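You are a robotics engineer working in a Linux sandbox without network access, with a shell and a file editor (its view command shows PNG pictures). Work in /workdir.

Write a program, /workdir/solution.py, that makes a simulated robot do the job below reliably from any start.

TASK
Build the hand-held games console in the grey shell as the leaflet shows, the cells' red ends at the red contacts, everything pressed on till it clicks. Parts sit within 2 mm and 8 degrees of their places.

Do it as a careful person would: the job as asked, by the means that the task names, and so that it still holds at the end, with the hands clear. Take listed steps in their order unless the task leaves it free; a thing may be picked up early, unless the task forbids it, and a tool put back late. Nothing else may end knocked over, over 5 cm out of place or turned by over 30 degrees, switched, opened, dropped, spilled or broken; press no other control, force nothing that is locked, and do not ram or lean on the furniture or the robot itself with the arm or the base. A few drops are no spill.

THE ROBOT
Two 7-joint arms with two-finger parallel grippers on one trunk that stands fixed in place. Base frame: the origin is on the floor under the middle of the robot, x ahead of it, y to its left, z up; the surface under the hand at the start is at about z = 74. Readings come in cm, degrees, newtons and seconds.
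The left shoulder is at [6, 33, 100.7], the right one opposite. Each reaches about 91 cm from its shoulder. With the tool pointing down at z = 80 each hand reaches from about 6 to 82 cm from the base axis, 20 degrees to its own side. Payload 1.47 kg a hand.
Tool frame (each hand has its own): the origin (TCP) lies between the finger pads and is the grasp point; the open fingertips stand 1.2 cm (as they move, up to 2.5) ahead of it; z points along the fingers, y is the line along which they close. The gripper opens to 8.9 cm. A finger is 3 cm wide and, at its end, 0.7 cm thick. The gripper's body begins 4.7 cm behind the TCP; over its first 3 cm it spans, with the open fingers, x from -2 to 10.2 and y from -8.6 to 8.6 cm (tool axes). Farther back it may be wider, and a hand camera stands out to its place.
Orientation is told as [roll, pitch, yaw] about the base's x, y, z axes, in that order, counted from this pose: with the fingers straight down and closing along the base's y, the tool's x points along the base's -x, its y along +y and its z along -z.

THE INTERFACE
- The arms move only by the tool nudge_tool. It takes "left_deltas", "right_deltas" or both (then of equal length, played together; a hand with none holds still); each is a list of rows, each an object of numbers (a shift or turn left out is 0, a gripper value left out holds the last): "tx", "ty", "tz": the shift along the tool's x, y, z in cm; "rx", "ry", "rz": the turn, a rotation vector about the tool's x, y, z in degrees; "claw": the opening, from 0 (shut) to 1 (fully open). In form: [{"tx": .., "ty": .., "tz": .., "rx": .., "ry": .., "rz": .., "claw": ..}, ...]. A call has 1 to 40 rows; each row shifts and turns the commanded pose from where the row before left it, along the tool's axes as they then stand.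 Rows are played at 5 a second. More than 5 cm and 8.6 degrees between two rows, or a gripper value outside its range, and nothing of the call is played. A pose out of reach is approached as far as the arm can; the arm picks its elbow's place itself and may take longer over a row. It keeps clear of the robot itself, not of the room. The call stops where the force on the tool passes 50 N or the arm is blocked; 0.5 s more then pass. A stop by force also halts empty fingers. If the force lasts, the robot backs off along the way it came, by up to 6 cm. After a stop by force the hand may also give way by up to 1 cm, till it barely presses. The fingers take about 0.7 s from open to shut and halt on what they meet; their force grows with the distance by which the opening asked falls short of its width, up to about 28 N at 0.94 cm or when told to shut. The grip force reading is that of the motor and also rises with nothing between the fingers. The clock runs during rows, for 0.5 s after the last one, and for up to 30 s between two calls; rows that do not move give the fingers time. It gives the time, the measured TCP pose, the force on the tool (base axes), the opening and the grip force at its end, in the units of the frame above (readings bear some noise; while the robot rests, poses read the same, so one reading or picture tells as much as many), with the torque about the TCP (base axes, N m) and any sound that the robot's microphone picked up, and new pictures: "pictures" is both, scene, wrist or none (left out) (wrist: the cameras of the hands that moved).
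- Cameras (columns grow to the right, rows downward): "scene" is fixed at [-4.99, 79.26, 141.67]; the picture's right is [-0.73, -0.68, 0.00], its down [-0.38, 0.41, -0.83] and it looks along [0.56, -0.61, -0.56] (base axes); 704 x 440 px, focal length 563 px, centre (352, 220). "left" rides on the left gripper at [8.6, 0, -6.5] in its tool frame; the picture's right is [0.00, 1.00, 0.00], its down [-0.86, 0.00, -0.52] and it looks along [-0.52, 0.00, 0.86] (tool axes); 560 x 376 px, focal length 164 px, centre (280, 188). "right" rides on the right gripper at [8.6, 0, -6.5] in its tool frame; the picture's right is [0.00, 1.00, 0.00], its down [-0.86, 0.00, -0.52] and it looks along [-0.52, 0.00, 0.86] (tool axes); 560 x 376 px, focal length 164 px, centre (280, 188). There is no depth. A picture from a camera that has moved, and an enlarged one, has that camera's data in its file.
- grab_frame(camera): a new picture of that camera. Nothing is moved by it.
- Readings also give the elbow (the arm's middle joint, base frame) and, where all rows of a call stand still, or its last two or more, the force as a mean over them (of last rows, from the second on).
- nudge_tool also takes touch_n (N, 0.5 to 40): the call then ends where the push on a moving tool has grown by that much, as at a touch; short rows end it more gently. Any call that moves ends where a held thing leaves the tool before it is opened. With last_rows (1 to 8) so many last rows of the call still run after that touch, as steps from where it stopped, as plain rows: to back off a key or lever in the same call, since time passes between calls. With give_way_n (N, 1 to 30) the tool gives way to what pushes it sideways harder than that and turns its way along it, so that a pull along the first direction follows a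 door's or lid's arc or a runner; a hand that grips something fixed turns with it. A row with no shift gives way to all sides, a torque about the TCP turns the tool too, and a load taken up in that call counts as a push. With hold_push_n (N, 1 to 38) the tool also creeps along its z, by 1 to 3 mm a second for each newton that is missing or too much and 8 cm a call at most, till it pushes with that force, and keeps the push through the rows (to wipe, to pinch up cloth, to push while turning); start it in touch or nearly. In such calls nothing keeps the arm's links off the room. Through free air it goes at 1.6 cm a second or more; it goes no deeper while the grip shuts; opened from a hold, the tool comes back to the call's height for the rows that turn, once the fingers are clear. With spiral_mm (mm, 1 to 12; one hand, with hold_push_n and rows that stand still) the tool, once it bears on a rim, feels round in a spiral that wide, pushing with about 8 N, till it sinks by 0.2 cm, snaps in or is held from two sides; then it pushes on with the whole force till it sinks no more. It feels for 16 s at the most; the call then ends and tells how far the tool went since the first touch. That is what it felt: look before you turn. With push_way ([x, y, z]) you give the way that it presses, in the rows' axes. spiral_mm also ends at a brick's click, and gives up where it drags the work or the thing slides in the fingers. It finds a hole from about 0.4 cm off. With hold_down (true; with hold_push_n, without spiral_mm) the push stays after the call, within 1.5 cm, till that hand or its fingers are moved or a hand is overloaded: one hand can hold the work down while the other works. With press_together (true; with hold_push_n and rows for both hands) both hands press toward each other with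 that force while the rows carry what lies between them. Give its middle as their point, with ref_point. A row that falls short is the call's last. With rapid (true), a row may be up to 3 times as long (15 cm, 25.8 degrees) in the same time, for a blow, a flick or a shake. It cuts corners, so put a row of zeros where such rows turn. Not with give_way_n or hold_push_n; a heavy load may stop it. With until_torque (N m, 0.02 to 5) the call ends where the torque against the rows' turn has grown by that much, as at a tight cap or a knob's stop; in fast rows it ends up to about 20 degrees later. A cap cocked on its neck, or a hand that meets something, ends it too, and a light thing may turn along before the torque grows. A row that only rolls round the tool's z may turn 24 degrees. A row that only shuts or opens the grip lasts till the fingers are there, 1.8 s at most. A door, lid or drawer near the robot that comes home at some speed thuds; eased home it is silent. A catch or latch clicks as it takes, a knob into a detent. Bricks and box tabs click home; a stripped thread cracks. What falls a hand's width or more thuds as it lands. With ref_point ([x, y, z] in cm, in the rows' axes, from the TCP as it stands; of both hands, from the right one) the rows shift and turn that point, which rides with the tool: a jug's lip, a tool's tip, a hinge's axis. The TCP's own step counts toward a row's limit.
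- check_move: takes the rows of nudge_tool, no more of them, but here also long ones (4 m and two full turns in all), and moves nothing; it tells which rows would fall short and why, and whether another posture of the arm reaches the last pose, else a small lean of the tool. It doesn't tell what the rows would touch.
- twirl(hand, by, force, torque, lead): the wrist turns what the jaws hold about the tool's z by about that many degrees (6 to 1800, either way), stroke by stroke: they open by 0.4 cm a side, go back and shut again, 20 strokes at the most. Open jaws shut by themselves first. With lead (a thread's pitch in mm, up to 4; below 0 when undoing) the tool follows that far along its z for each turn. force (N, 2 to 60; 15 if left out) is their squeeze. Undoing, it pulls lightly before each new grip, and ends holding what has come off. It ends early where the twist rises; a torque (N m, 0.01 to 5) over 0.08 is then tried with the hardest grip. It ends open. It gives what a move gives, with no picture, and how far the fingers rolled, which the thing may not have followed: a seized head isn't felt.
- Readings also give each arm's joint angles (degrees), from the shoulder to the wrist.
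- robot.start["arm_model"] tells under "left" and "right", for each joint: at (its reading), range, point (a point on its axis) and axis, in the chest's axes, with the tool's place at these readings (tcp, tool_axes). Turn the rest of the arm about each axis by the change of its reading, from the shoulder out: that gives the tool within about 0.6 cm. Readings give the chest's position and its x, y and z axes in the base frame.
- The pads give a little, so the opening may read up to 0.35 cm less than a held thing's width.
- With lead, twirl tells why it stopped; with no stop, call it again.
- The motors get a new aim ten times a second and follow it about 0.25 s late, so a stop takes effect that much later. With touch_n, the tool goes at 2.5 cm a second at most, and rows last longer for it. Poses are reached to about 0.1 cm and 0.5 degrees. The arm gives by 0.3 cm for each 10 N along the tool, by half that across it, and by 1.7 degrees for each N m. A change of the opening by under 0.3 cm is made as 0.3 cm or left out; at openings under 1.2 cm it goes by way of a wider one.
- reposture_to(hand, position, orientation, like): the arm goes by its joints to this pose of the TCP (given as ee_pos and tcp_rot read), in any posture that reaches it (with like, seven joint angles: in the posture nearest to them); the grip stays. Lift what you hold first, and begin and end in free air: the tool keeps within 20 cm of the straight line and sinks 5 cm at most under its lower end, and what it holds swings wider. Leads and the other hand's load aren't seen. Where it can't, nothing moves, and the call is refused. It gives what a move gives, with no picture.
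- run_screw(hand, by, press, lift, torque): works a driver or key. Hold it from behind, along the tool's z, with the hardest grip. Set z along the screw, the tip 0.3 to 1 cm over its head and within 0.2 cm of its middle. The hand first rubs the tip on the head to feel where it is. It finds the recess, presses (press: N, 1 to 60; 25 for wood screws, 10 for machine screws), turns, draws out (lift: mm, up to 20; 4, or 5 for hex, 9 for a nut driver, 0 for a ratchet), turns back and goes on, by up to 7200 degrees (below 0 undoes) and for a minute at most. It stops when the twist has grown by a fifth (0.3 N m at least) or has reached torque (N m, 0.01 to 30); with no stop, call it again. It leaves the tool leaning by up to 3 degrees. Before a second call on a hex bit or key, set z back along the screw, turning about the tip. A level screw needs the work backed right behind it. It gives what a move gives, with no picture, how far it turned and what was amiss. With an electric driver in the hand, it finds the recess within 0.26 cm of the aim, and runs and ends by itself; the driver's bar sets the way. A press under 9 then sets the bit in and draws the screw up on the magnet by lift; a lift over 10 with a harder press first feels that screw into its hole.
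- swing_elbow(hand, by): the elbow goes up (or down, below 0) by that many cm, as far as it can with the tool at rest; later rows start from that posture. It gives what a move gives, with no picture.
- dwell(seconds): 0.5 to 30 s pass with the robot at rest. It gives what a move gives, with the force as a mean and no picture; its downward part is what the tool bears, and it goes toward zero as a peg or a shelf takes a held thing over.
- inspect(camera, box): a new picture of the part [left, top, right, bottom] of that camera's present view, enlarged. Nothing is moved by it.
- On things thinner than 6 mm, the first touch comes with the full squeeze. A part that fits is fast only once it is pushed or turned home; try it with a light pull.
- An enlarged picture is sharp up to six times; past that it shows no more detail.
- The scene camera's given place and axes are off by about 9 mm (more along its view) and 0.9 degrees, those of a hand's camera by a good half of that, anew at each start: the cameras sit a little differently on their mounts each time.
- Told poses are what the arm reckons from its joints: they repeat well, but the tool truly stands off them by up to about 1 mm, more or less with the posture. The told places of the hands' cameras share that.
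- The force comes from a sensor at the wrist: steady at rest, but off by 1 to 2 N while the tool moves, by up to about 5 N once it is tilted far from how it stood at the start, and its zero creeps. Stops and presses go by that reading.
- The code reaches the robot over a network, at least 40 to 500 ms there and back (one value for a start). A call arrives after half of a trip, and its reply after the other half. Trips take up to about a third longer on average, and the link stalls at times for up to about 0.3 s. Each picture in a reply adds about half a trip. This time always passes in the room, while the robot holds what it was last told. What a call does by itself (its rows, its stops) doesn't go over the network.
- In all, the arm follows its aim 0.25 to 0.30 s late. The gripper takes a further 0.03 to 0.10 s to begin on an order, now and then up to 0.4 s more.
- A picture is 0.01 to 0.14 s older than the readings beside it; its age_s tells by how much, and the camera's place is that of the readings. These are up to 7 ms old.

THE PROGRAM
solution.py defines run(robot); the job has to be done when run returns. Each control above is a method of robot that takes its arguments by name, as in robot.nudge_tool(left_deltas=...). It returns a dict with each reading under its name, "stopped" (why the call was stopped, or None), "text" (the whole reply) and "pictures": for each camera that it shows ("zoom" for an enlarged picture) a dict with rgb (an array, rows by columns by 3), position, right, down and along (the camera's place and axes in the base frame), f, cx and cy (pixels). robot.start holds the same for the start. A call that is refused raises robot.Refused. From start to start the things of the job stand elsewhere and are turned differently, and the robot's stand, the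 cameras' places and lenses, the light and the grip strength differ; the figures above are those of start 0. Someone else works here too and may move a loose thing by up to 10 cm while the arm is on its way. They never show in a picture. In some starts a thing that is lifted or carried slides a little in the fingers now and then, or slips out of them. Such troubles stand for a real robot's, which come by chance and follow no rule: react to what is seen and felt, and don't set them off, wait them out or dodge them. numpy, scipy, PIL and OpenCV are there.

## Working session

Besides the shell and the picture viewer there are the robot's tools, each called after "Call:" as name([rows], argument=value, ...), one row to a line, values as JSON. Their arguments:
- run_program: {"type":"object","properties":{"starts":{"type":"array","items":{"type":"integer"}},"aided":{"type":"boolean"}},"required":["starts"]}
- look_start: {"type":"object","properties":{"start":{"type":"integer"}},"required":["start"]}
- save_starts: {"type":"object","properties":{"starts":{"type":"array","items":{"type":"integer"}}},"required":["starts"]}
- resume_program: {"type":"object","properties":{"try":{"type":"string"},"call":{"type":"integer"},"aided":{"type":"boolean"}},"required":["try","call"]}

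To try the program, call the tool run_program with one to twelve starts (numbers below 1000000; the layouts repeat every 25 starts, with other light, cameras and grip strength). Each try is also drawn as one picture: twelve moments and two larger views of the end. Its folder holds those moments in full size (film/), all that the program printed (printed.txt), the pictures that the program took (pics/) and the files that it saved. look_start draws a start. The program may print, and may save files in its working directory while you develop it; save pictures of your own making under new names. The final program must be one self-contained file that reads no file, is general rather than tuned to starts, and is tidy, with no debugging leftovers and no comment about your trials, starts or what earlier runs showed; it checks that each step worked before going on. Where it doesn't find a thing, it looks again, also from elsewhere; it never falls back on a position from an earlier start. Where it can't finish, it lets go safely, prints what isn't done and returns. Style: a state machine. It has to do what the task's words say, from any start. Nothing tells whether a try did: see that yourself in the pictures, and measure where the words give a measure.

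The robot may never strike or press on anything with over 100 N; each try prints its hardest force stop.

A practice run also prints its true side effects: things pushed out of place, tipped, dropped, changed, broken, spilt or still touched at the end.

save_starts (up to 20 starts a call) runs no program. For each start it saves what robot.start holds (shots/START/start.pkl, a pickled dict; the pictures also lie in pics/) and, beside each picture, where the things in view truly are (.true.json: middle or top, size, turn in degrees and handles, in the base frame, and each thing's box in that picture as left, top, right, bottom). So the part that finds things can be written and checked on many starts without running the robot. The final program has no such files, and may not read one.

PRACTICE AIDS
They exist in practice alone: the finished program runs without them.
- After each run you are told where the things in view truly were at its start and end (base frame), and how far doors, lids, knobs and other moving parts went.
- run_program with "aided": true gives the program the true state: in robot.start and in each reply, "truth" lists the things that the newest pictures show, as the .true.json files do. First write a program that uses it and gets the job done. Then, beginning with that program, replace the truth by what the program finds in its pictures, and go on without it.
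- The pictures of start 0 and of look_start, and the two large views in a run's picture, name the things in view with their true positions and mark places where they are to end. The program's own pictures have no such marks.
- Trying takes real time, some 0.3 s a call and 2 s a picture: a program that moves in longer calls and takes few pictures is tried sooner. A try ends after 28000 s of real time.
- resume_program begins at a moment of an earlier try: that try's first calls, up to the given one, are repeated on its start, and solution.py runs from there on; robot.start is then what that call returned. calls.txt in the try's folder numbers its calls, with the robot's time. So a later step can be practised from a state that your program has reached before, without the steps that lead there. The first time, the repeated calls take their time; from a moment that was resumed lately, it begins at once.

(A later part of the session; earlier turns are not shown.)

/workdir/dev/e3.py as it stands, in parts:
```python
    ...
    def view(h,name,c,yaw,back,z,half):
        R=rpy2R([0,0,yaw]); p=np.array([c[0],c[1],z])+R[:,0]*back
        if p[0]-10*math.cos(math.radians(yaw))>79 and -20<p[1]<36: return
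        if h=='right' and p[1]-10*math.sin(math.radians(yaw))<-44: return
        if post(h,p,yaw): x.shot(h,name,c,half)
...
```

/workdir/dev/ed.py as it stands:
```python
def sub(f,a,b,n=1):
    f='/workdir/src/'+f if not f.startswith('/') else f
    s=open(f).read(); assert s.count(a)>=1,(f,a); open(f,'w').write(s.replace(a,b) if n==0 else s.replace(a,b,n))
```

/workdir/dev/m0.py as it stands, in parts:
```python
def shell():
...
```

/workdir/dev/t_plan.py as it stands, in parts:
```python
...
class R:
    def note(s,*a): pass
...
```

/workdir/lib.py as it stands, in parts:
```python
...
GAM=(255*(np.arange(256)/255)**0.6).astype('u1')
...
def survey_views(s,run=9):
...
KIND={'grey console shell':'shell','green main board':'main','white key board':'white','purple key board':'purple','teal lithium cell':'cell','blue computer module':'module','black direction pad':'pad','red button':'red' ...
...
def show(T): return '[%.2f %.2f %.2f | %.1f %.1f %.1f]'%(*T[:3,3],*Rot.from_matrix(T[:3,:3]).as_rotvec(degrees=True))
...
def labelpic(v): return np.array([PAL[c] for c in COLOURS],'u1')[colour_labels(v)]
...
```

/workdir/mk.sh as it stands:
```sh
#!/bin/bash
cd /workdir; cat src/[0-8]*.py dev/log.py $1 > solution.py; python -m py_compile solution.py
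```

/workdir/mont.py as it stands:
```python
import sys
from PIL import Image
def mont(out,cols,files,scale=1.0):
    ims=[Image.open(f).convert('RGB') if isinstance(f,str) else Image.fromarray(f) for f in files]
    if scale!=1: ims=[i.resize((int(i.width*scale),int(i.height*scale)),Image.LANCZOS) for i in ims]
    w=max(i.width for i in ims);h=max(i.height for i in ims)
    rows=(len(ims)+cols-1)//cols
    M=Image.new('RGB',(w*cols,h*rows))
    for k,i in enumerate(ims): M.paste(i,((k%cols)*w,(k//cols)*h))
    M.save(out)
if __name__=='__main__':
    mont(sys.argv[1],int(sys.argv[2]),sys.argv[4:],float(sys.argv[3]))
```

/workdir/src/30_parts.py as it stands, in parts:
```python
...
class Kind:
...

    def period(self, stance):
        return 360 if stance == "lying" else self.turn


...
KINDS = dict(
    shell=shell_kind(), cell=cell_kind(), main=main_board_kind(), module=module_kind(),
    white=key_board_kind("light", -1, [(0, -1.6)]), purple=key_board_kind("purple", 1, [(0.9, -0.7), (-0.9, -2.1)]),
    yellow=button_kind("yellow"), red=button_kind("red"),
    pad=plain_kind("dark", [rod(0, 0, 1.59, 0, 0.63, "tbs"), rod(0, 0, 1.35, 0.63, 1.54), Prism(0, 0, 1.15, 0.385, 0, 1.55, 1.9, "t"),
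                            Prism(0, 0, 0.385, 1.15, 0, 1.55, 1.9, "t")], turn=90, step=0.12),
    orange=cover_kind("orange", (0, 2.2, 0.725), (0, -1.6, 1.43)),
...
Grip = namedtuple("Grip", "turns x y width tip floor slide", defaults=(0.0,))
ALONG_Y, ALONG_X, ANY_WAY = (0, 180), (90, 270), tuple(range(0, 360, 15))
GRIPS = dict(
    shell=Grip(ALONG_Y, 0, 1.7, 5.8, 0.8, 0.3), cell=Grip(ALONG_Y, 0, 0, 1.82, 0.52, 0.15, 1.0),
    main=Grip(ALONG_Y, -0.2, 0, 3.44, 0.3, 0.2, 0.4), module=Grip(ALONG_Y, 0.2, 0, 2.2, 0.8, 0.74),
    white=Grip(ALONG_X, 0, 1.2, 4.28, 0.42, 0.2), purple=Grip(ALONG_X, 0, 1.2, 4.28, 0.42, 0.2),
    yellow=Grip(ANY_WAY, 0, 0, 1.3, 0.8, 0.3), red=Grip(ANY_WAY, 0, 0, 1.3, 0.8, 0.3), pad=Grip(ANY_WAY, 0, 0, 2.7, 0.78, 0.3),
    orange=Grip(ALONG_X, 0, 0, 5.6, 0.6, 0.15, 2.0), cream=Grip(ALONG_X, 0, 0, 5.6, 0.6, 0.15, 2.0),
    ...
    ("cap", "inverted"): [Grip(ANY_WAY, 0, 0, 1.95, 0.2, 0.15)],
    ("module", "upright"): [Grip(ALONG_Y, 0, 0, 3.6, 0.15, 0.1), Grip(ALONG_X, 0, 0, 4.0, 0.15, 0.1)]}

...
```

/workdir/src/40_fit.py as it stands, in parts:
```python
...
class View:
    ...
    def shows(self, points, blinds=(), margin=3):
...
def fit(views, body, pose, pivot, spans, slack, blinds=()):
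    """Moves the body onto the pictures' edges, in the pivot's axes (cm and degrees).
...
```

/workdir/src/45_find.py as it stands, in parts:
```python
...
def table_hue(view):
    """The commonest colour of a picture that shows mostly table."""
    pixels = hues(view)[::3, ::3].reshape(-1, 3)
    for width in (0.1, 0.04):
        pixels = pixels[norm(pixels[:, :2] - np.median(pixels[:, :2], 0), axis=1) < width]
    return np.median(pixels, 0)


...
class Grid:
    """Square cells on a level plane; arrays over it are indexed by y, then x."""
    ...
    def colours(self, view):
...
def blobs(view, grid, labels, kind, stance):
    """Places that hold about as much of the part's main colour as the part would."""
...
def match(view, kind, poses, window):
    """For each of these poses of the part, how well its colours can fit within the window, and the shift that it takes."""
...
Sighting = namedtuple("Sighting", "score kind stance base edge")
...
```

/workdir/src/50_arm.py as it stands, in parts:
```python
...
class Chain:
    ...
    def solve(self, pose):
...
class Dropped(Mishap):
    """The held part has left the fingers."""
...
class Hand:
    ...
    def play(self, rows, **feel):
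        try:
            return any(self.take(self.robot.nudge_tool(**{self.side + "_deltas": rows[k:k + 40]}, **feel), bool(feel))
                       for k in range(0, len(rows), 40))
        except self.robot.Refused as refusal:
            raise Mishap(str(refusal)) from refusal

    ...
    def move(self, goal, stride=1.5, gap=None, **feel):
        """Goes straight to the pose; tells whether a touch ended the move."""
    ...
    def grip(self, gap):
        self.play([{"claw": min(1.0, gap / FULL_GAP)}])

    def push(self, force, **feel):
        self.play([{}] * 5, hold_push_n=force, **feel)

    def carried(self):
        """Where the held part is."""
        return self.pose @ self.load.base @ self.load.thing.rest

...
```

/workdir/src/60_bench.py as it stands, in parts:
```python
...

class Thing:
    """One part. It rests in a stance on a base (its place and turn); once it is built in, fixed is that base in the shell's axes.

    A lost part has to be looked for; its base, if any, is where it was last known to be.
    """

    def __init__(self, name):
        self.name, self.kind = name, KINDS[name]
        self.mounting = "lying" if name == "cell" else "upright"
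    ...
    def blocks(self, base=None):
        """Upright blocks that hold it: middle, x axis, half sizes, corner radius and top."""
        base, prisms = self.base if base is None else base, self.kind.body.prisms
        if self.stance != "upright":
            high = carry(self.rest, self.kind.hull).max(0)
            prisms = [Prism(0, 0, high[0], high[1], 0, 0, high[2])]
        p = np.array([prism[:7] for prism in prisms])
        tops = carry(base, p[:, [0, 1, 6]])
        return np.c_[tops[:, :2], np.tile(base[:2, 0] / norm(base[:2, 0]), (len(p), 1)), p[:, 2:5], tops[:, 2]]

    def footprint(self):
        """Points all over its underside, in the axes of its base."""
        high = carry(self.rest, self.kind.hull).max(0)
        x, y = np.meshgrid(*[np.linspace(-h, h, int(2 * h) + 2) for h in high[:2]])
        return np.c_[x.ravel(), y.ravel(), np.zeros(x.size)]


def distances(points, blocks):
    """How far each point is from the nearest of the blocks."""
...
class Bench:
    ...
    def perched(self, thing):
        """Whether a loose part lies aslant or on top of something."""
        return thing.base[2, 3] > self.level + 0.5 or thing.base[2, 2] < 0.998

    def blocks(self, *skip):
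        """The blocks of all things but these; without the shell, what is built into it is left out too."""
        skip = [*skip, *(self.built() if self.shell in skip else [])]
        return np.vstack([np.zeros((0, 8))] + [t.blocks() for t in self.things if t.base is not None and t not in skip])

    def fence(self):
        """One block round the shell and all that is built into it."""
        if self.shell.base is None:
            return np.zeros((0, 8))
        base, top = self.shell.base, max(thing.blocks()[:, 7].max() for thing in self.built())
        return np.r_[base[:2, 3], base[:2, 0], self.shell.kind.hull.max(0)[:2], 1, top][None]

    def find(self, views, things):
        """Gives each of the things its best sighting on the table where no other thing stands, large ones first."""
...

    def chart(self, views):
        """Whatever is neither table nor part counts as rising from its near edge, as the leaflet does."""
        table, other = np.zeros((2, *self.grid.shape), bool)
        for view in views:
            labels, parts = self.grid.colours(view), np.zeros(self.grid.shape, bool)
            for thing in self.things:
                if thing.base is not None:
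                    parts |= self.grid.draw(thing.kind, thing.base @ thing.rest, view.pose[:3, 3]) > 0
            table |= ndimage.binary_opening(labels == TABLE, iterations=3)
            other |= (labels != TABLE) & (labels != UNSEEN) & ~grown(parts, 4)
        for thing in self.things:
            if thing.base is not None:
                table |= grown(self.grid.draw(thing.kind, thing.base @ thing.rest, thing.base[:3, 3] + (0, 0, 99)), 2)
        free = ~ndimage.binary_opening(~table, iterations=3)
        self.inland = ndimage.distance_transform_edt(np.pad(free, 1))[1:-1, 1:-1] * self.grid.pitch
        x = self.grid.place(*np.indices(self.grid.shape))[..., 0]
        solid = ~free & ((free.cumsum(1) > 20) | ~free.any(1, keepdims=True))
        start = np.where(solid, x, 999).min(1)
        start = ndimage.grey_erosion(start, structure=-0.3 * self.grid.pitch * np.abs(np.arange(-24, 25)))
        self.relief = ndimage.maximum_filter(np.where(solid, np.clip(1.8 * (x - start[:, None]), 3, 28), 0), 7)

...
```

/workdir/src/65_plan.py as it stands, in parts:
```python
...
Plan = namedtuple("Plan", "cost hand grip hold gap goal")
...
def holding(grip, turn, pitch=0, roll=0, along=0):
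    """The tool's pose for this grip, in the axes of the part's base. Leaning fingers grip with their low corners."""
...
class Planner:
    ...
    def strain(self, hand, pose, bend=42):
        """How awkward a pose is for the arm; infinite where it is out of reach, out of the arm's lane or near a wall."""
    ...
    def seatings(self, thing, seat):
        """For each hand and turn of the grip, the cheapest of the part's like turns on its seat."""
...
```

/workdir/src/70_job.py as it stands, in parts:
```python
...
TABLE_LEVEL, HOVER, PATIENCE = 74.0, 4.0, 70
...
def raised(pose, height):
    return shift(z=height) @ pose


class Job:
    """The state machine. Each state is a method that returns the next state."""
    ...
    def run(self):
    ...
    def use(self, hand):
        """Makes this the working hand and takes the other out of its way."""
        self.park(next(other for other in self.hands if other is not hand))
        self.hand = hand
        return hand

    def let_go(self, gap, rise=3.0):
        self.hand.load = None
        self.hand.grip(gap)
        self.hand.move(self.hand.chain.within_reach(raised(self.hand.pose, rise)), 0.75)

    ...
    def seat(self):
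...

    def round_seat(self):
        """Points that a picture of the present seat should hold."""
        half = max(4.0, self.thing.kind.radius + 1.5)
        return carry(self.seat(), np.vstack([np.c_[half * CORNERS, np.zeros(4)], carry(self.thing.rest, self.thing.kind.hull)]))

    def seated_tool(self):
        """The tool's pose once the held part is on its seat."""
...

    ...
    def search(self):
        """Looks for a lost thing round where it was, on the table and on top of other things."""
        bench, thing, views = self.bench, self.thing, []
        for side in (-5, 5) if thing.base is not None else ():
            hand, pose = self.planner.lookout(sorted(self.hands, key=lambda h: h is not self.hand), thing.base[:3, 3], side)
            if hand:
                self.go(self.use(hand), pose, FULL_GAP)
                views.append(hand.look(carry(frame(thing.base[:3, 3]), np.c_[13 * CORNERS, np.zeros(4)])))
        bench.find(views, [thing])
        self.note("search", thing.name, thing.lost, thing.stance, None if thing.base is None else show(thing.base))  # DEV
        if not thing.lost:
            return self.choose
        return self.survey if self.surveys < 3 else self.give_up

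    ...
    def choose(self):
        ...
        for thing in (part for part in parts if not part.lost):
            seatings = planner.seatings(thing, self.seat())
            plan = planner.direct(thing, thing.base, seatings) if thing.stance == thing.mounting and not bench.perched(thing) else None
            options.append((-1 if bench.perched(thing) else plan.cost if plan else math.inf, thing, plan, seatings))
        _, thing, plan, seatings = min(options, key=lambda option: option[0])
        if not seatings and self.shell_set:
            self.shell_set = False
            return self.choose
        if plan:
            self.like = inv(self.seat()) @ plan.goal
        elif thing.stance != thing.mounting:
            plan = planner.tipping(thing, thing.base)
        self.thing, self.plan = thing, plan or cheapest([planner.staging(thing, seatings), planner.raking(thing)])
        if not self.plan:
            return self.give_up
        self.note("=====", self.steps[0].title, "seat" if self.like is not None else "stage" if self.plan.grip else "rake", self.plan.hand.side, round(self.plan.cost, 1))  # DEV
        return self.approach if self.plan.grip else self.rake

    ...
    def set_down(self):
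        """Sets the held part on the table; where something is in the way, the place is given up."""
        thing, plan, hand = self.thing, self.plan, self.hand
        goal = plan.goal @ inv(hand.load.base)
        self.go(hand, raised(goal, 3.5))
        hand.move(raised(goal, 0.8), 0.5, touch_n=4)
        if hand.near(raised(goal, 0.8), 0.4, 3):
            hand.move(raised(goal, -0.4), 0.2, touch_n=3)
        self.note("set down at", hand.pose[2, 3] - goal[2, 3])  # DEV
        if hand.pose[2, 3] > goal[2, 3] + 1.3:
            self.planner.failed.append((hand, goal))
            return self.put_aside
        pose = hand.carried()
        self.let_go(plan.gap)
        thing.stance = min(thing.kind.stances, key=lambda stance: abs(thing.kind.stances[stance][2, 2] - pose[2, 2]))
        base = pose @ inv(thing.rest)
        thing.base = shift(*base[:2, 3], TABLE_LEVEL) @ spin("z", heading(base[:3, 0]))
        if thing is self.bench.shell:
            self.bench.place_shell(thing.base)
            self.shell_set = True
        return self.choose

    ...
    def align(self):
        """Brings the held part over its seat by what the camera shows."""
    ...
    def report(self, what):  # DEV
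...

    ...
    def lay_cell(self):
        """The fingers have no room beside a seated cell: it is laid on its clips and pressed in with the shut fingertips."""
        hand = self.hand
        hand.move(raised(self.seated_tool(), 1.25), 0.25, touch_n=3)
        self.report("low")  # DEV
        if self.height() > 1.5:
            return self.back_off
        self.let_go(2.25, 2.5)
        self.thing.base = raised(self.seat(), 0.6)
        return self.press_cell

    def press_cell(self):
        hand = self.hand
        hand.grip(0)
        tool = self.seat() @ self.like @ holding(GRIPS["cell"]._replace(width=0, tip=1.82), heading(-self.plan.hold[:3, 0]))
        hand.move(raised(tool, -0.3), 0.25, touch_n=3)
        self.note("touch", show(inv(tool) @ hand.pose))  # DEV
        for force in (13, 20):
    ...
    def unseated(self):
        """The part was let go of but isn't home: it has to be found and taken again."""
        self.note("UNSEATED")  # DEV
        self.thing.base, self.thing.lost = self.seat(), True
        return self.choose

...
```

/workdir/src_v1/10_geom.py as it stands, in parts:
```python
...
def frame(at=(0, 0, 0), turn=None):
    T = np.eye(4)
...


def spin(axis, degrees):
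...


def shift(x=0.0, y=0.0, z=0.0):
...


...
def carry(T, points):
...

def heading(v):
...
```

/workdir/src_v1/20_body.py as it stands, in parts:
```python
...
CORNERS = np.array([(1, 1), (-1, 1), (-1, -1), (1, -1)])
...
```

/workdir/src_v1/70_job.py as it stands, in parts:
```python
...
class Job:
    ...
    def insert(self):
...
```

View /workdir/v/a.png

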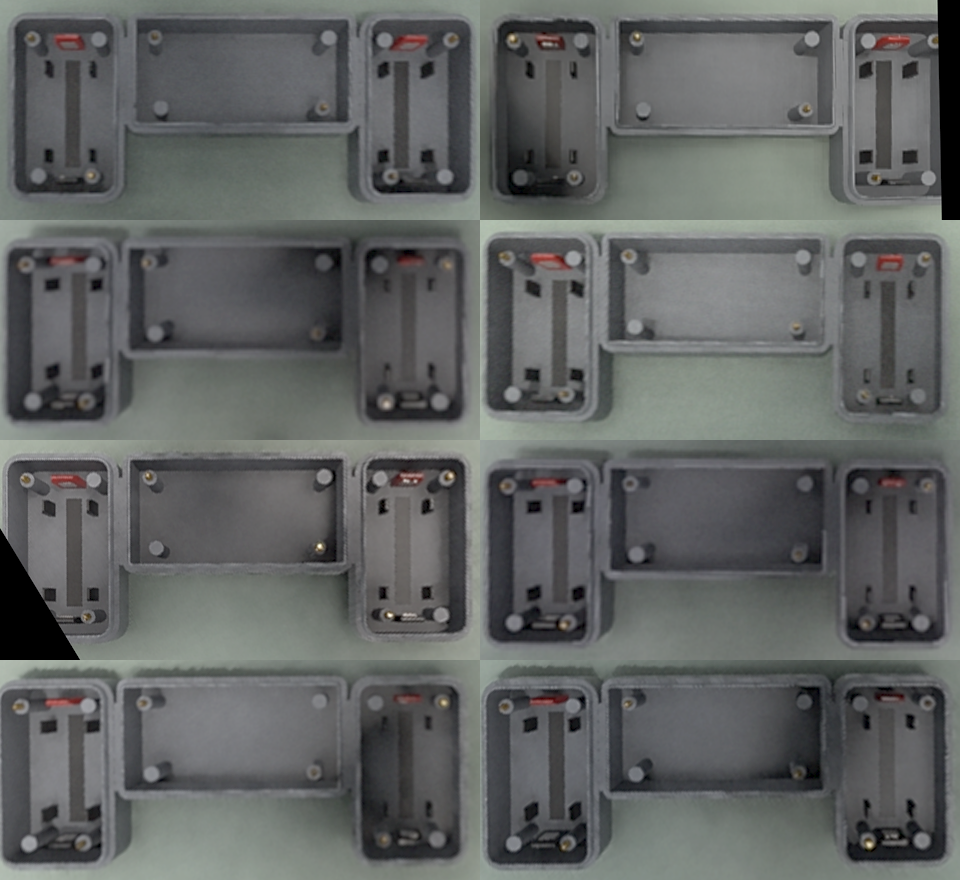

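```bash
cd /workdir && cat >> src/45_find.py <<'E'


SLANTS = [np.eye(4)] + [spin("z", way) @ spin("y", slant) @ spin("z", -way) for slant in (14, 29, 46) for way in range(0, 360, 45)]


def crossing(eyes, points):
    """The point nearest to the rays from the eyes through the points, and how far it misses them."""
    rays = (points - eyes) / norm(points - eyes, axis=1)[:, None]
    across = np.eye(3) - rays[:, :, None] * rays[:, None]
    point = np.linalg.solve(across.sum(0), np.einsum("kij,kj->i", across, eyes))
    return point, norm(np.einsum("kij,kj->ki", across, point - eyes), axis=1).max()


def middles(views, kind, stance, spot):
    """Places round the spot, on the table or up to a few cm above it, at which two pictures show the part's main colour."""
    grid = Grid(spot[:2] - 14, spot[:2] + 14, 0.25, spot[2] + 3)
    eyes = np.array([view.pose[:3, 3] for view in views])
    seeds = [blobs(view, grid, grid.colours(view), kind, stance) for view in views]
    crossings = [crossing(eyes, np.array(pair)) for pair in itertools.product(*seeds)]
    return [point for point, miss in crossings if miss < 0.4 + 0.2 * kind.radius and -1 < point[2] - spot[2] < 8]


def perchings(views, kind, stance, middle):
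    """Sightings of the part with its middle about here, at any slant, from two pictures."""
    rest, eyes = kind.stances[stance], np.array([view.pose[:3, 3] for view in views])
    below = shift(z=-carry(rest, kind.hull)[:, 2].max() / 2)
    turns = [slant @ spin("z", turn) @ below for slant in SLANTS for turn in range(0, kind.period(stance) or 1, 15)]
    matches = zip(*[match(view, kind, [frame(middle) @ turn @ rest for turn in turns], 0.7 + 0.35 * kind.radius) for view in views])
    guesses, seen = [], []
    for turn, found in zip(turns, matches):
        point, miss = crossing(eyes, np.array([middle + move[:3, 3] for _, move in found]))
        guesses.append((np.mean([score for score, _ in found]) - miss / 10, point, frame(point) @ turn))
    for _, point, base in sorted(guesses, key=lambda guess: -guess[0])[:12]:
        pose = base @ rest
        for spans in ((0.3, 0.3, 0.5, 8, 8, 8), (0.15, 0.15, 0.2, 3, 3, 3)):
            found = fit(views, kind.body, pose, frame(point), spans, (1, 1, 1, 15, 15, 15))
            pose = found.pose
        score = np.mean([match(view, kind, [pose], 0.15)[0][0] for view in views]) * found.score
        seen.append(Sighting(score, kind, stance, pose @ inv(rest), found.score))
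    return seen
E
cat > t.py <<'E'
from lib import *
V,T=survey_views(4)
for t in T:
    if t['name'] not in KIND or KIND[t['name']] in('shell','rest'): continue
    name=KIND[t['name']]; kind=KINDS[name]; c=np.array(t['centre'])
    st='lying' if name in('cell','red','yellow') else 'upright'
    vs=sorted([v for v in V if v.shows(c+np.c_[CORNERS*kind.radius,np.zeros(4)]).all()],key=lambda v:norm(v.pose[:3,3]-c))[:2]
    if len(vs)<2: continue
    for v in vs: v.table=table_hue(v)
    t0=time.time(); ms=middles(vs,kind,st,np.r_[c[:2],74]); S=[s for m in ms for s in perchings(vs,kind,st,m)]
    S.sort(key=lambda s:-s.score)
    print(name,c,t['yaw'],len(ms),'%.1fs'%(time.time()-t0),[(round(s.score,2),round(s.edge,2),show(s.base)) for s in S[:2]])
E
python t.py
```

```text
main [52.9 21.7 74.4] 11.0 0 0.2s []
white [77.9 24.1 75.3] 2.0 2 13.2s [(np.float64(0.67), 0.73, '[77.94 24.07 74.12 | -0.3 -0.5 1.1]'), (np.float64(0.67), 0.73, '[77.94 24.07 74.12 | -0.3 -0.5 1.1]')]
cell [50.6 47.5 74.9] 70.0 1 4.5s [(np.float64(0.74), 0.85, '[50.65 47.88 73.68 | -5.0 -18.6 159.1]'), (np.float64(0.74), 0.85, '[50.51 47.50 73.68 | 1.4 17.7 159.0]')]
cell [47.3 30.6 74.9] 176.0 1 4.2s [(np.float64(0.68), 0.78, '[47.80 30.63 74.15 | 25.3 -20.8 -93.5]'), (np.float64(0.68), 0.78, '[47.36 30.67 74.04 | 3.3 3.2 -94.6]')]
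module [51.1 -3.8 74.7] -12.0 1 4.3s [(np.float64(0.78), 0.83, '[51.13 -3.87 74.03 | -2.4 0.6 -12.2]'), (np.float64(0.78), 0.83, '[51.13 -3.87 74.03 | -2.4 0.6 -12.2]')]
pad [57.5 29.4 74.9] -7.0 1 1.5s [(np.float64(0.64), 0.72, '[57.55 29.42 74.07 | -0.7 -0.7 -6.6]'), (np.float64(0.64), 0.72, '[57.55 29.42 74.07 | -1.1 -0.0 83.4]')]
red [65.6 -3.  74.7] -178.0 2 3.4s [(np.float64(0.69), 0.72, '[65.74 -2.81 74.27 | 8.3 27.4 -170.2]'), (np.float64(0.68), 0.71, '[65.70 -3.21 74.13 | 2.7 -16.3 -176.6]')]
yellow [ 72.4 -22.2  74.7] 172.0 1 1.8s [(np.float64(0.75), 0.77, '[72.50 -21.88 73.99 | -4.4 -44.7 170.0]'), (np.float64(0.75), 0.77, '[72.43 -22.28 73.89 | 1.1 5.1 170.8]')]
cream [ 72.4 -12.5  75. ] -60.0 2 7.9s [(np.float64(0.72), 0.81, '[72.41 -12.54 74.21 | -0.7 -0.1 -59.5]'), (np.float64(0.72), 0.81, '[72.41 -12.54 74.21 | -0.7 -0.1 -59.5]')]
cap [ 61.7 -26.3  74.8] 2.0 1 0.6s [(np.float64(0.77), 0.82, '[61.63 -26.35 73.92 | 1.5 0.2 0.7]'), (np.float64(0.77), 0.82, '[61.63 -26.35 73.91 | 1.4 -0.0 0.1]')]
```

```bash
cd /workdir && cat > t.py <<'E'
from lib import *
V,T=survey_views(4)
t=[t for t in T if 'main' in t['name']][0]; kind=KINDS['main']; c=np.array(t['centre'])
vs=sorted([v for v in V if v.shows(c+np.c_[CORNERS*kind.radius,np.zeros(4)]).all()],key=lambda v:norm(v.pose[:3,3]-c))[:2]
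for v in vs: v.table=table_hue(v)
grid = Grid(c[:2] - 14, c[:2] + 14, 0.25, 77)
eyes = np.array([view.pose[:3, 3] for view in vs]); print(eyes)
seeds = [blobs(view, grid, grid.colours(view), kind, 'upright') for view in vs]; print(seeds)
print([crossing(eyes,np.array(p)) for p in itertools.product(*seeds)])
mont('v/a.png',2,[GAM[v.rgb] for v in vs]+[labelpic(v) for v in vs])
E
python t.py
```

```text
[[ 50.577   7.704 103.794]
 [ 60.261   7.712 104.085]]
[[array([52.15, 20.2 , 77.  ])], [array([53.4, 20.2, 77. ])]]
[(array([52.385, 22.056, 72.997]), np.float64(0.009640588598399537))]
```

```bash
cd /workdir && python - <<'E'
import sys; sys.path.insert(0,'dev')
from ed import sub
sub('45_find.py','-1 < point[2] - spot[2] < 8','-3 < point[2] - spot[2] < 9')
sub('45_find.py','''        seen.append(Sighting(score, kind, stance, pose @ inv(rest), found.score))''','''        seen.append(Sighting(score, kind, *kind.standing(pose), found.score))''')
sub('30_parts.py','''    def period(self, stance):''','''    def standing(self, pose):
        """The stance nearest to this pose, and the base on which the part then stands."""
        stance = min(self.stances, key=lambda name: abs(math.acos(self.stances[name][2, 2]) - math.acos(np.clip(pose[2, 2], -1, 1))))
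        rolls = range(0, 360, 2) if stance == "lying" else [0]
        return stance, max((pose @ spin("z", roll) @ inv(self.stances[stance]) for roll in rolls), key=lambda base: base[2, 2])

    def period(self, stance):''')
sub('30_parts.py','turn=90, step=0.12)','turn=90, step=0.12, lying=104, inverted=180)')
sub('30_parts.py','''    ("module", "upright")''','''    ("pad", "lying"): [Grip(ALONG_Y, -0.3, 0, 3.18, 0.6, 0.3)], ("pad", "inverted"): [Grip(ANY_WAY, 0, 0, 3.18, 0.8, 0.7)],
    ("module", "upright")''')
sub('60_bench.py','''        p = np.array([prism[:7] for prism in prisms])
''','''        p = np.array([solid[:7] for prism in prisms for solid in solids(prism)])
''')
sub('60_bench.py','''class Thing:''','''def solids(p):
    """A prism itself or, if it is hollow, its floor and four walls."""
    if not p.wall:
        return [p]
    half = p.wall / 2
    return [p._replace(z1=0.3), *(p._replace(x=p.x + side * (p.hx - half), hx=half, r=half) for side in (1, -1)),
            *(p._replace(y=p.y + side * (p.hy - half), hy=half, r=half) for side in (1, -1))]


class Thing:''')
sub('60_bench.py','''    def chart(self, views):''','''    def crowded(self, thing):
        """Whether a part lies so close to others that it may rest on them."""
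        return distances(carry(thing.base, thing.footprint()), self.blocks(thing)).min() < 0.3

    def find_perched(self, views, thing, spot):
        """Looks for a fallen part round the spot at any slant and height; one that lies level on the table is put down there."""
        twins = [carry(t.base @ t.rest, t.kind.hull).mean(0) for t in self.things if t.kind is thing.kind and not t.lost and t is not thing]
        seen = [s for stance in thing.stances for middle in middles(views, thing.kind, stance, np.r_[spot, self.level])
                for s in perchings(views, thing.kind, stance, middle)]
        for s in sorted(seen, key=lambda s: -s.score):
            points = carry(s.base @ s.kind.stances[s.stance], s.kind.hull)
            if s.score > 0.3 and points[:, 2].min() > self.level - 0.5 and all(norm(points.mean(0) - twin) > 1.2 for twin in twins):
                level = s.base[2, 3] < self.level + 0.4 and s.base[2, 2] > 0.996
                thing.stance, thing.base, thing.lost = s.stance, self.levelled(s.base) if level else s.base, False
                return s
        return None

    def levelled(self, base):
        return shift(*base[:2, 3], self.level) @ spin("z", heading(base[:3, 0]))

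    def chart(self, views):''')
sub('60_bench.py','thing.base[2, 2] < 0.998','thing.base[2, 2] < 0.999')
sub('70_job.py','''        bench.find(views, [thing])
''','''        spot = views and thing.base[:2, 3].tolist()
        bench.find(views, [thing])
        self.note("search level", thing.name, thing.lost, thing.stance, None if thing.base is None else show(thing.base))  # DEV
        if len(views) == 2 and thing is not bench.shell and (thing.lost or bench.crowded(thing)):
            s = bench.find_perched(views, thing, spot)
            self.note("perched", thing.name, spot, s and (round(s.score, 2), round(s.edge, 2)))  # DEV
''')
sub('70_job.py','''        thing.stance = min(thing.kind.stances, key=lambda stance: abs(thing.kind.stances[stance][2, 2] - pose[2, 2]))
        base = pose @ inv(thing.rest)
        thing.base = shift(*base[:2, 3], TABLE_LEVEL) @ spin("z", heading(base[:3, 0]))
''','''        thing.stance, base = thing.kind.standing(pose)
        thing.base = self.bench.levelled(base)
''')
sub('70_job.py','''        if plan:
            self.like = inv(self.seat()) @ plan.goal
''','''        if thing.name == "cell" and self.over_seat(thing) and len(planner.failed) < 2:
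            (hand, turn), (cost, goal) = min(seatings.items(), key=lambda item: item[1][0])
            self.thing, self.plan = thing, Plan(cost, hand, GRIPS["cell"], holding(GRIPS["cell"], turn), 0, goal)
            return self.press_cell
        if plan:
            self.like = inv(self.seat()) @ plan.goal
''')
sub('70_job.py','''    def round_seat(self):''','''    def over_seat(self, thing):
        off = inv(self.seat()) @ thing.base
        return norm(off[:2, 3]) < 0.9 and off[0, 0] > 0.95

    def round_seat(self):''')
sub('70_job.py','''        self.let_go(2.25, 2.5)
        self.thing.base = raised(self.seat(), 0.6)
        return self.press_cell

    def press_cell(self):
        hand = self.hand
        hand.grip(0)
        tool = self.seat() @ self.like @ holding(GRIPS["cell"]._replace(width=0, tip=1.82), heading(-self.plan.hold[:3, 0]))
''','''        self.let_go(2.25, 2.5)
        self.thing.base = raised(self.seat(), 0.6)
        return self.press_cell

    def press_cell(self):
        hand = self.use(self.plan.hand)
        tool = self.seat() @ holding(GRIPS["cell"]._replace(width=0, tip=1.82), heading(-self.plan.hold[:3, 0]))
        self.go(hand, raised(tool, 2.4), 0)
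        hand.clicked = False
''')
sub('70_job.py','''        self.thing.base, self.thing.lost = self.seat(), True
''','''        self.planner.failed.append((self.hand, self.hand.pose))
        self.thing.base, self.thing.lost = self.seat(), True
''')
E
cat > dev/torture.py <<'E'
def torture(job,rng,skip=()):
    done=set(); align=job.align; fall=job.note_fall; robot=job.hands[0].robot; err=[0,0]
    def al():
        t=job.steps[0].title; hand=job.hand
        if t in done or t in skip: return align()
        done.add(t); mode=rng.random()
        if mode<0.35:
            job.go(hand,shift(*rng.normal(0,0.12,2),job.steps[0].entry+rng.choice([1,2.5]))@job.seated_tool()); err[:]=0,0
        else:
            f=job.bench.fence()[0]; T=job.seated_tool()
            while True:
                p=carry(job.bench.shell.base,[rng.uniform(-12.5,12.5),rng.uniform(-5.5,5.5),0])
                G=frame(np.r_[p[:2],T[2,3]-job.seat()[2,3]+f[7]+1.0])@spin('z',rng.uniform(-40,40))@frame(turn=T[:3,:3])
                if job.planner.strain(hand,G)<3: break
            job.go(hand,G); err[:]=rng.uniform(-2.5,2.5,2)
        job.note('TORTURE DROP',t,'seat' if mode<0.35 else 'any',show(inv(job.bench.shell.base)@hand.carried()))
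        L=hand.load; hand.load=None; hand.grip(hand.gap+0.7); hand.play([{}]*3); hand.load=L
        raise Dropped(t)
    def fa():
        r=fall(); job.thing.base=shift(*err)@job.thing.base; err[:]=0,0; return r
    job.align=al; job.note_fall=fa
    search=job.search
    def se():
        r=search()
        for n,k,rep in robot.log[::-1][:3]:
            if n=='inspect':
                for t in rep.get('truth') or []:
                    if job.thing.name in t['name'] or job.thing.name=='pad' and 'pad' in t['name']: job.note('TRUTH',t['name'],t['centre'],t['yaw'],t['tilt'],t['foot_top_z'])
                break
        return r
    job.search=se
    return job
def go(robot):
    rng=np.random.default_rng(int(robot.start['left_ee_pos'][0]*100)+SEED)
    torture(Job(robot),rng,SKIP).run()
SEED=0; SKIP=()
E
./mk.sh dev/torture.py; cp dev/t_plan.py t.py; time python t.py | tail -5
```

```text
real	0m1.150s
user	0m1.243s
sys	0m0.101s
```

```bash
cd /workdir && cat dev/t_plan.py; time python t.py 4 9 | tail -40
```

```text
from lib import *
import os
class R:
    def note(s,*a): pass
def bench_of(s):
    f='/tmp/bench%d.pkl'%s; b=Bench(74); V,T=survey_views(s)
    for i,v in enumerate(V): v.table=table_hue(V[2 if i<3 else 3])
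    if not os.path.exists(f):
        b.find(V,b.things); pickle.dump([(t.stance,t.base) for t in b.things],open(f,'wb'))
    for t,(a,c) in zip(b.things,pickle.load(open(f,'rb'))): t.stance,t.base,t.lost=a,c,c is None
    b.chart(V); r=R(); r.start=pickle.load(open(f'shots/{s}/start.pkl','rb'))
    return b,[Hand(r,'right'),Hand(r,'left')]
def desc(p,t): 
    T=t.base@p.hold; return '%s c%.1f lean%.0f/%.0f'%(p.hand.side[0],p.cost,math.degrees(math.acos(min(1,-T[2,2]))),math.degrees(math.asin(abs(T[2,1]))))
def sequence(P,b,t,seat):
    S=P.seatings(t,seat); o=t.name+':'
    for k in range(4):
        if t.stance==t.mounting and (p:=P.direct(t,t.base,S)): o+=' '+p.hand.side[0]+'%.1f'%p.cost; break
        if t.stance!=t.mounting and (p:=P.tipping(t,t.base)): o+=' tip(%s)'%desc(p,t); t.stance='upright'; t.base=shift(*p.goal[:2,3],74); continue
        if (p:=cheapest([P.staging(t,S),P.raking(t)])): o+=' %s(%s)'%('stage' if p.grip else 'RAKE',desc(p,t)); t.base=p.goal; continue
        o+=' FAIL seatings%d'%len(S); break
    return o
if __name__=='__main__':
  for s in map(int,sys.argv[1:]):
    b,H=bench_of(s); P=Planner(b,H); t0=time.time(); out=[str([t.name for t in b.things if t.lost])]
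    p=P.shell_plan(); out.append('shell '+desc(p,b.shell)+' ->%.0f,%.0f y%.0f'%(*p.goal[:2,3],heading(p.goal[:3,0]))); b.place_shell(p.goal)
    for st in STEPS:
        t=[t for t in b.loose() if t.name==st.kind][0]; seat=b.named(st.parent).base@st.seat
        out.append(sequence(P,b,t,seat)); t.fixed=inv(b.shell.base)@seat; t.base=seat; t.stance=t.mounting
    print(s,'%.0fs'%(time.time()-t0),'; '.join(out))
4 7s []; shell l c1.7 lean0/0 ->39,4 y-90; cell: l0.8; cell: l0.9; main: l0.5; module: r0.9; white: stage(l c1.6 lean6/6) l0.8; purple: r0.7; yellow: stage(r c0.1 lean0/0) tip(r c0.0 lean14/0) r0.4; red: tip(l c0.7 lean14/0) l1.4; pad: l0.6; orange: stage(l c2.0 lean28/0) l0.6; cream: r0.9; screen: stage(l c4.9 lean23/11) l0.5; cap: r0.7; cap: l0.8
9 8s []; shell l c2.4 lean0/0 ->40,4 y0; cell: l0.6; cell: l0.3; main: l0.5; module: r0.8; white: l0.7; purple: l0.9; yellow: tip(r c0.1 lean14/0) r0.5; red: tip(r c0.1 lean14/0) r1.0; pad: l1.0; orange: stage(l c4.9 lean35/5) l0.9; cream: stage(l c2.8 lean28/0) l0.6; screen: stage(r c1.5 lean6/6) r0.5; cap: l0.4; cap: stage(l c0.9 lean10/0) l0.4
real	0m18.965s
user	0m20.573s
sys	0m0.527s
```

```bash
cd /workdir && python - <<'E'
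import sys; sys.path.insert(0,'dev')
from ed import sub
sub('/workdir/dev/torture.py','''    job.search=se
''','''    job.search=se
    press=job.press
    def pr():
        if not job.steps[0].clicks and HARD:
            job.hand.push(38); job.report('push 38'); job.hand.play([{}]*10,hold_push_n=38); job.report('push 38')
        return press()
    job.press=pr
''')
sub('/workdir/dev/torture.py','SEED=0;','SEED=0; HARD=True;')
E
./mk.sh dev/torture.py
```

```text
(no output)
```

Call:
run_program(starts=[1,3,7,10], aided=true)

```text
start 1: the program ran to its end; ended at 572 s after 356 calls; force stops 0; side effects: none; picture: runs/013_start1/film.png
truly, at the start (base frame, cm): grey console shell middle [65.2, 4.7, 75.4], turned -91.0 degrees; green main board middle [84.1, 43.2, 74.4], turned 137.0 degrees; white key board middle [62.6, 36.0, 75.3], turned 132.0 degrees; purple key board middle [53.7, -4.5, 75.3], turned -93.0 degrees; teal lithium cell middle [55.7, 25.7, 75.3], turned -108.0 degrees; teal lithium cell middle [49.0, 38.3, 74.9], turned -76.0 degrees; blue computer module middle [61.3, -30.1, 74.7], turned -40.0 degrees; black direction pad middle [56.8, 7.6, 74.9], turned -165.0 degrees; red button middle [46.8, -1.6, 74.7], turned -151.0 degrees; yellow button middle [51.4, 9.7, 74.7], turned -101.0 degrees; orange grip cover middle [62.0, 53.2, 75.0], turned -20.0 degrees; cream grip cover middle [64.9, -19.3, 75.0], turned 38.0 degrees; black screen cover middle [50.8, -26.8, 75.0], turned 128.0 degrees; grey thumb cap middle [43.0, 28.6, 74.8], turned 36.0 degrees; grey thumb cap middle [71.4, -32.3, 74.8], turned -29.0 degrees; cream cell rest middle [55.0, 23.6, 74.5], turned -108.0 degrees
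truly, at the end (base frame, cm): grey console shell middle [36.1, 4.0, 75.4], turned -91.0 degrees; green main board middle [37.8, 4.0, 76.7], turned -91.0 degrees; white key board middle [62.6, 36.0, 75.3], turned 132.0 degrees; purple key board middle [53.7, -4.5, 75.3], turned -93.0 degrees; teal lithium cell middle [36.2, 12.5, 75.2], turned -91.0 degrees; teal lithium cell middle [36.0, -4.5, 75.2], turned -91.0 degrees; blue computer module middle [53.7, -14.0, 74.7], turned -105.0 degrees; black direction pad middle [56.8, 7.6, 74.9], turned -165.0 degrees; red button middle [46.8, -1.6, 74.7], turned -151.0 degrees; yellow button middle [51.4, 9.7, 74.7], turned -101.0 degrees; orange grip cover middle [62.0, 53.2, 75.0], turned -20.0 degrees; cream grip cover middle [64.9, -19.3, 75.0], turned 38.0 degrees; black screen cover middle [50.8, -26.8, 75.0], turned 128.0 degrees; grey thumb cap middle [43.0, 28.6, 74.8], turned 36.0 degrees; grey thumb cap middle [71.4, -32.3, 74.8], turned -29.0 degrees; cream cell rest middle [55.0, 23.7, 74.5], turned -108.0 degrees
Not done: computer module, white key board, purple key board, yellow button, red button, direction pad, orange grip cover, cream grip cover, screen cover, left thumb cap, right thumb cap

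start 3: the program ran to its end; ended at 481 s after 277 calls; force stops 0; side effects: none; picture: runs/013_start3/film.png
truly, at the start (base frame, cm): grey console shell middle [65.4, 12.3, 75.4], turned -1.0 degrees; green main board middle [67.9, 54.5, 74.4], turned -85.0 degrees; white key board middle [75.2, 26.4, 75.3], turned -159.0 degrees; purple key board middle [45.1, 4.1, 75.3], turned -20.0 degrees; teal lithium cell middle [56.1, 56.6, 74.9], turned -109.0 degrees; teal lithium cell middle [41.6, 35.2, 74.9], turned -170.0 degrees; blue computer module middle [73.8, -26.8, 74.7], turned 175.0 degrees; black direction pad middle [75.4, 44.1, 74.9], turned -49.0 degrees; red button middle [48.9, -14.8, 74.7], turned -4.0 degrees; yellow button middle [80.2, -0.6, 74.7], turned 34.0 degrees; orange grip cover middle [47.9, 23.6, 75.0], turned -162.0 degrees; cream grip cover middle [56.3, -15.9, 75.0], turned -174.0 degrees; black screen cover middle [56.9, -2.8, 75.0], turned -108.0 degrees; grey thumb cap middle [84.6, 42.2, 74.8], turned -147.0 degrees; grey thumb cap middle [78.1, -16.2, 74.8], turned 140.0 degrees; cream cell rest middle [58.8, 42.0, 74.5], turned -90.0 degrees
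truly, at the end (base frame, cm): grey console shell middle [33.2, 3.9, 75.4], turned -90.0 degrees; green main board middle [34.8, 4.0, 76.7], turned -90.0 degrees; white key board middle [75.2, 26.4, 75.3], turned -159.0 degrees; purple key board middle [45.1, 4.1, 75.3], turned -20.0 degrees; teal lithium cell middle [33.1, 12.4, 75.2], turned -89.0 degrees; teal lithium cell middle [33.2, -4.6, 75.2], turned -90.0 degrees; blue computer module middle [38.1, 11.1, 75.8], turned -90.0 degrees; black direction pad middle [75.4, 44.1, 74.9], turned -49.0 degrees; red button middle [48.9, -14.8, 74.7], turned -4.0 degrees; yellow button middle [80.2, -0.6, 74.7], turned 34.0 degrees; orange grip cover middle [47.9, 23.6, 75.0], turned -162.0 degrees; cream grip cover middle [56.3, -15.9, 75.0], turned -174.0 degrees; black screen cover middle [56.9, -2.8, 75.0], turned -108.0 degrees; grey thumb cap middle [84.6, 42.2, 74.8], turned -147.0 degrees; grey thumb cap middle [78.1, -16.2, 74.8], turned 140.0 degrees; cream cell rest middle [58.8, 42.0, 74.5], turned -90.0 degrees
Not done: computer module, white key board, purple key board, yellow button, red button, direction pad, orange grip cover, cream grip cover, screen cover, left thumb cap, right thumb cap

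start 7: the program ran to its end; ended at 464 s after 267 calls; force stops 0; side effects: none; picture: runs/013_start7/film.png
truly, at the start (base frame, cm): grey console shell middle [50.0, 5.3, 75.4], turned 149.0 degrees; green main board middle [73.4, 20.2, 74.4], turned -65.0 degrees; white key board middle [62.4, 23.2, 75.3], turned 13.0 degrees; purple key board middle [84.0, -18.8, 75.3], turned 143.0 degrees; teal lithium cell middle [34.1, 38.2, 74.9], turned 104.0 degrees; teal lithium cell middle [50.0, 23.0, 74.9], turned 35.0 degrees; blue computer module middle [50.9, -21.8, 74.7], turned -21.0 degrees; black direction pad middle [75.9, 46.7, 74.9], turned -166.0 degrees; red button middle [47.1, -15.8, 74.7], turned 146.0 degrees; yellow button middle [66.2, 3.8, 74.7], turned 137.0 degrees; orange grip cover middle [63.7, 38.1, 75.0], turned -25.0 degrees; cream grip cover middle [68.5, -18.1, 75.0], turned 27.0 degrees; black screen cover middle [72.9, -3.5, 75.0], turned -95.0 degrees; grey thumb cap middle [53.5, 34.2, 74.8], turned 164.0 degrees; grey thumb cap middle [60.8, -9.6, 74.8], turned -163.0 degrees; cream cell rest middle [53.8, 42.0, 74.5], turned -90.0 degrees
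truly, at the end (base frame, cm): grey console shell middle [44.1, 4.1, 75.4], turned 172.0 degrees; green main board middle [43.8, 2.4, 76.7], turned 172.0 degrees; white key board middle [30.3, 8.1, 75.3], turned 168.0 degrees; purple key board middle [84.0, -18.8, 75.3], turned 143.0 degrees; teal lithium cell middle [35.7, 5.3, 75.2], turned -8.0 degrees; teal lithium cell middle [52.5, 2.9, 75.2], turned 172.0 degrees; blue computer module middle [43.8, 2.4, 77.2], turned 172.0 degrees; black direction pad middle [75.9, 46.7, 74.9], turned -166.0 degrees; red button middle [47.1, -15.8, 74.7], turned 146.0 degrees; yellow button middle [66.2, 3.8, 74.7], turned 137.0 degrees; orange grip cover middle [63.7, 38.1, 75.0], turned -25.0 degrees; cream grip cover middle [68.5, -18.1, 75.0], turned 27.0 degrees; black screen cover middle [72.9, -3.5, 75.0], turned -95.0 degrees; grey thumb cap middle [53.5, 34.2, 74.8], turned 164.0 degrees; grey thumb cap middle [60.8, -9.6, 74.8], turned -163.0 degrees; cream cell rest middle [53.8, 42.0, 74.5], turned -90.0 degrees
Not done: white key board, purple key board, yellow button, red button, direction pad, orange grip cover, cream grip cover, screen cover, left thumb cap, right thumb cap

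start 10: the program ran to its end; ended at 252 s after 153 calls; force stops 0; side effects: none; picture: runs/013_start10/film.png
truly, at the start (base frame, cm): grey console shell middle [59.7, 14.9, 75.4], turned -124.0 degrees; green main board middle [77.8, 31.6, 74.4], turned -75.0 degrees; white key board middle [68.3, 46.0, 75.3], turned 11.0 degrees; purple key board middle [42.8, 0.7, 75.3], turned 34.0 degrees; teal lithium cell middle [57.9, 56.6, 74.9], turned 70.0 degrees; teal lithium cell middle [57.1, 39.2, 75.3], turned -127.0 degrees; blue computer module middle [48.1, -20.9, 74.7], turned 42.0 degrees; black direction pad middle [38.9, 30.5, 74.9], turned 106.0 degrees; red button middle [61.8, -9.7, 74.7], turned -24.0 degrees; yellow button middle [69.3, -9.4, 74.7], turned -161.0 degrees; orange grip cover middle [79.0, 56.0, 75.0], turned -93.0 degrees; cream grip cover middle [80.6, -23.7, 75.0], turned 19.0 degrees; black screen cover middle [76.1, 18.7, 75.0], turned -99.0 degrees; grey thumb cap middle [75.7, 9.7, 74.8], turned 46.0 degrees; grey thumb cap middle [60.8, -5.5, 74.8], turned 161.0 degrees; cream cell rest middle [58.4, 41.0, 74.5], turned -127.0 degrees
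truly, at the end (base frame, cm): grey console shell middle [43.9, 14.0, 75.4], turned -179.0 degrees; green main board middle [83.9, 33.0, 74.4], turned -94.0 degrees; white key board middle [68.3, 46.0, 75.3], turned 11.0 degrees; purple key board middle [42.8, 0.7, 75.3], turned 34.0 degrees; teal lithium cell middle [52.4, 14.1, 75.2], turned -180.0 degrees; teal lithium cell middle [35.3, 13.9, 75.2], turned 180.0 degrees; blue computer module middle [48.1, -20.9, 74.7], turned 42.0 degrees; black direction pad middle [38.9, 30.5, 74.9], turned 106.0 degrees; red button middle [61.8, -9.7, 74.7], turned -24.0 degrees; yellow button middle [69.3, -9.4, 74.7], turned -161.0 degrees; orange grip cover middle [79.0, 56.0, 75.0], turned -93.0 degrees; cream grip cover middle [80.6, -23.7, 75.0], turned 19.0 degrees; black screen cover middle [76.1, 18.7, 75.0], turned -99.0 degrees; grey thumb cap middle [75.7, 9.7, 74.8], turned 46.0 degrees; grey thumb cap middle [60.8, -5.5, 74.8], turned 161.0 degrees; cream cell rest middle [58.4, 41.0, 74.5], turned -127.0 degrees
Not done: main board, computer module, white key board, purple key board, yellow button, red button, direction pad, orange grip cover, cream grip cover, screen cover, left thumb cap, right thumb cap
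```

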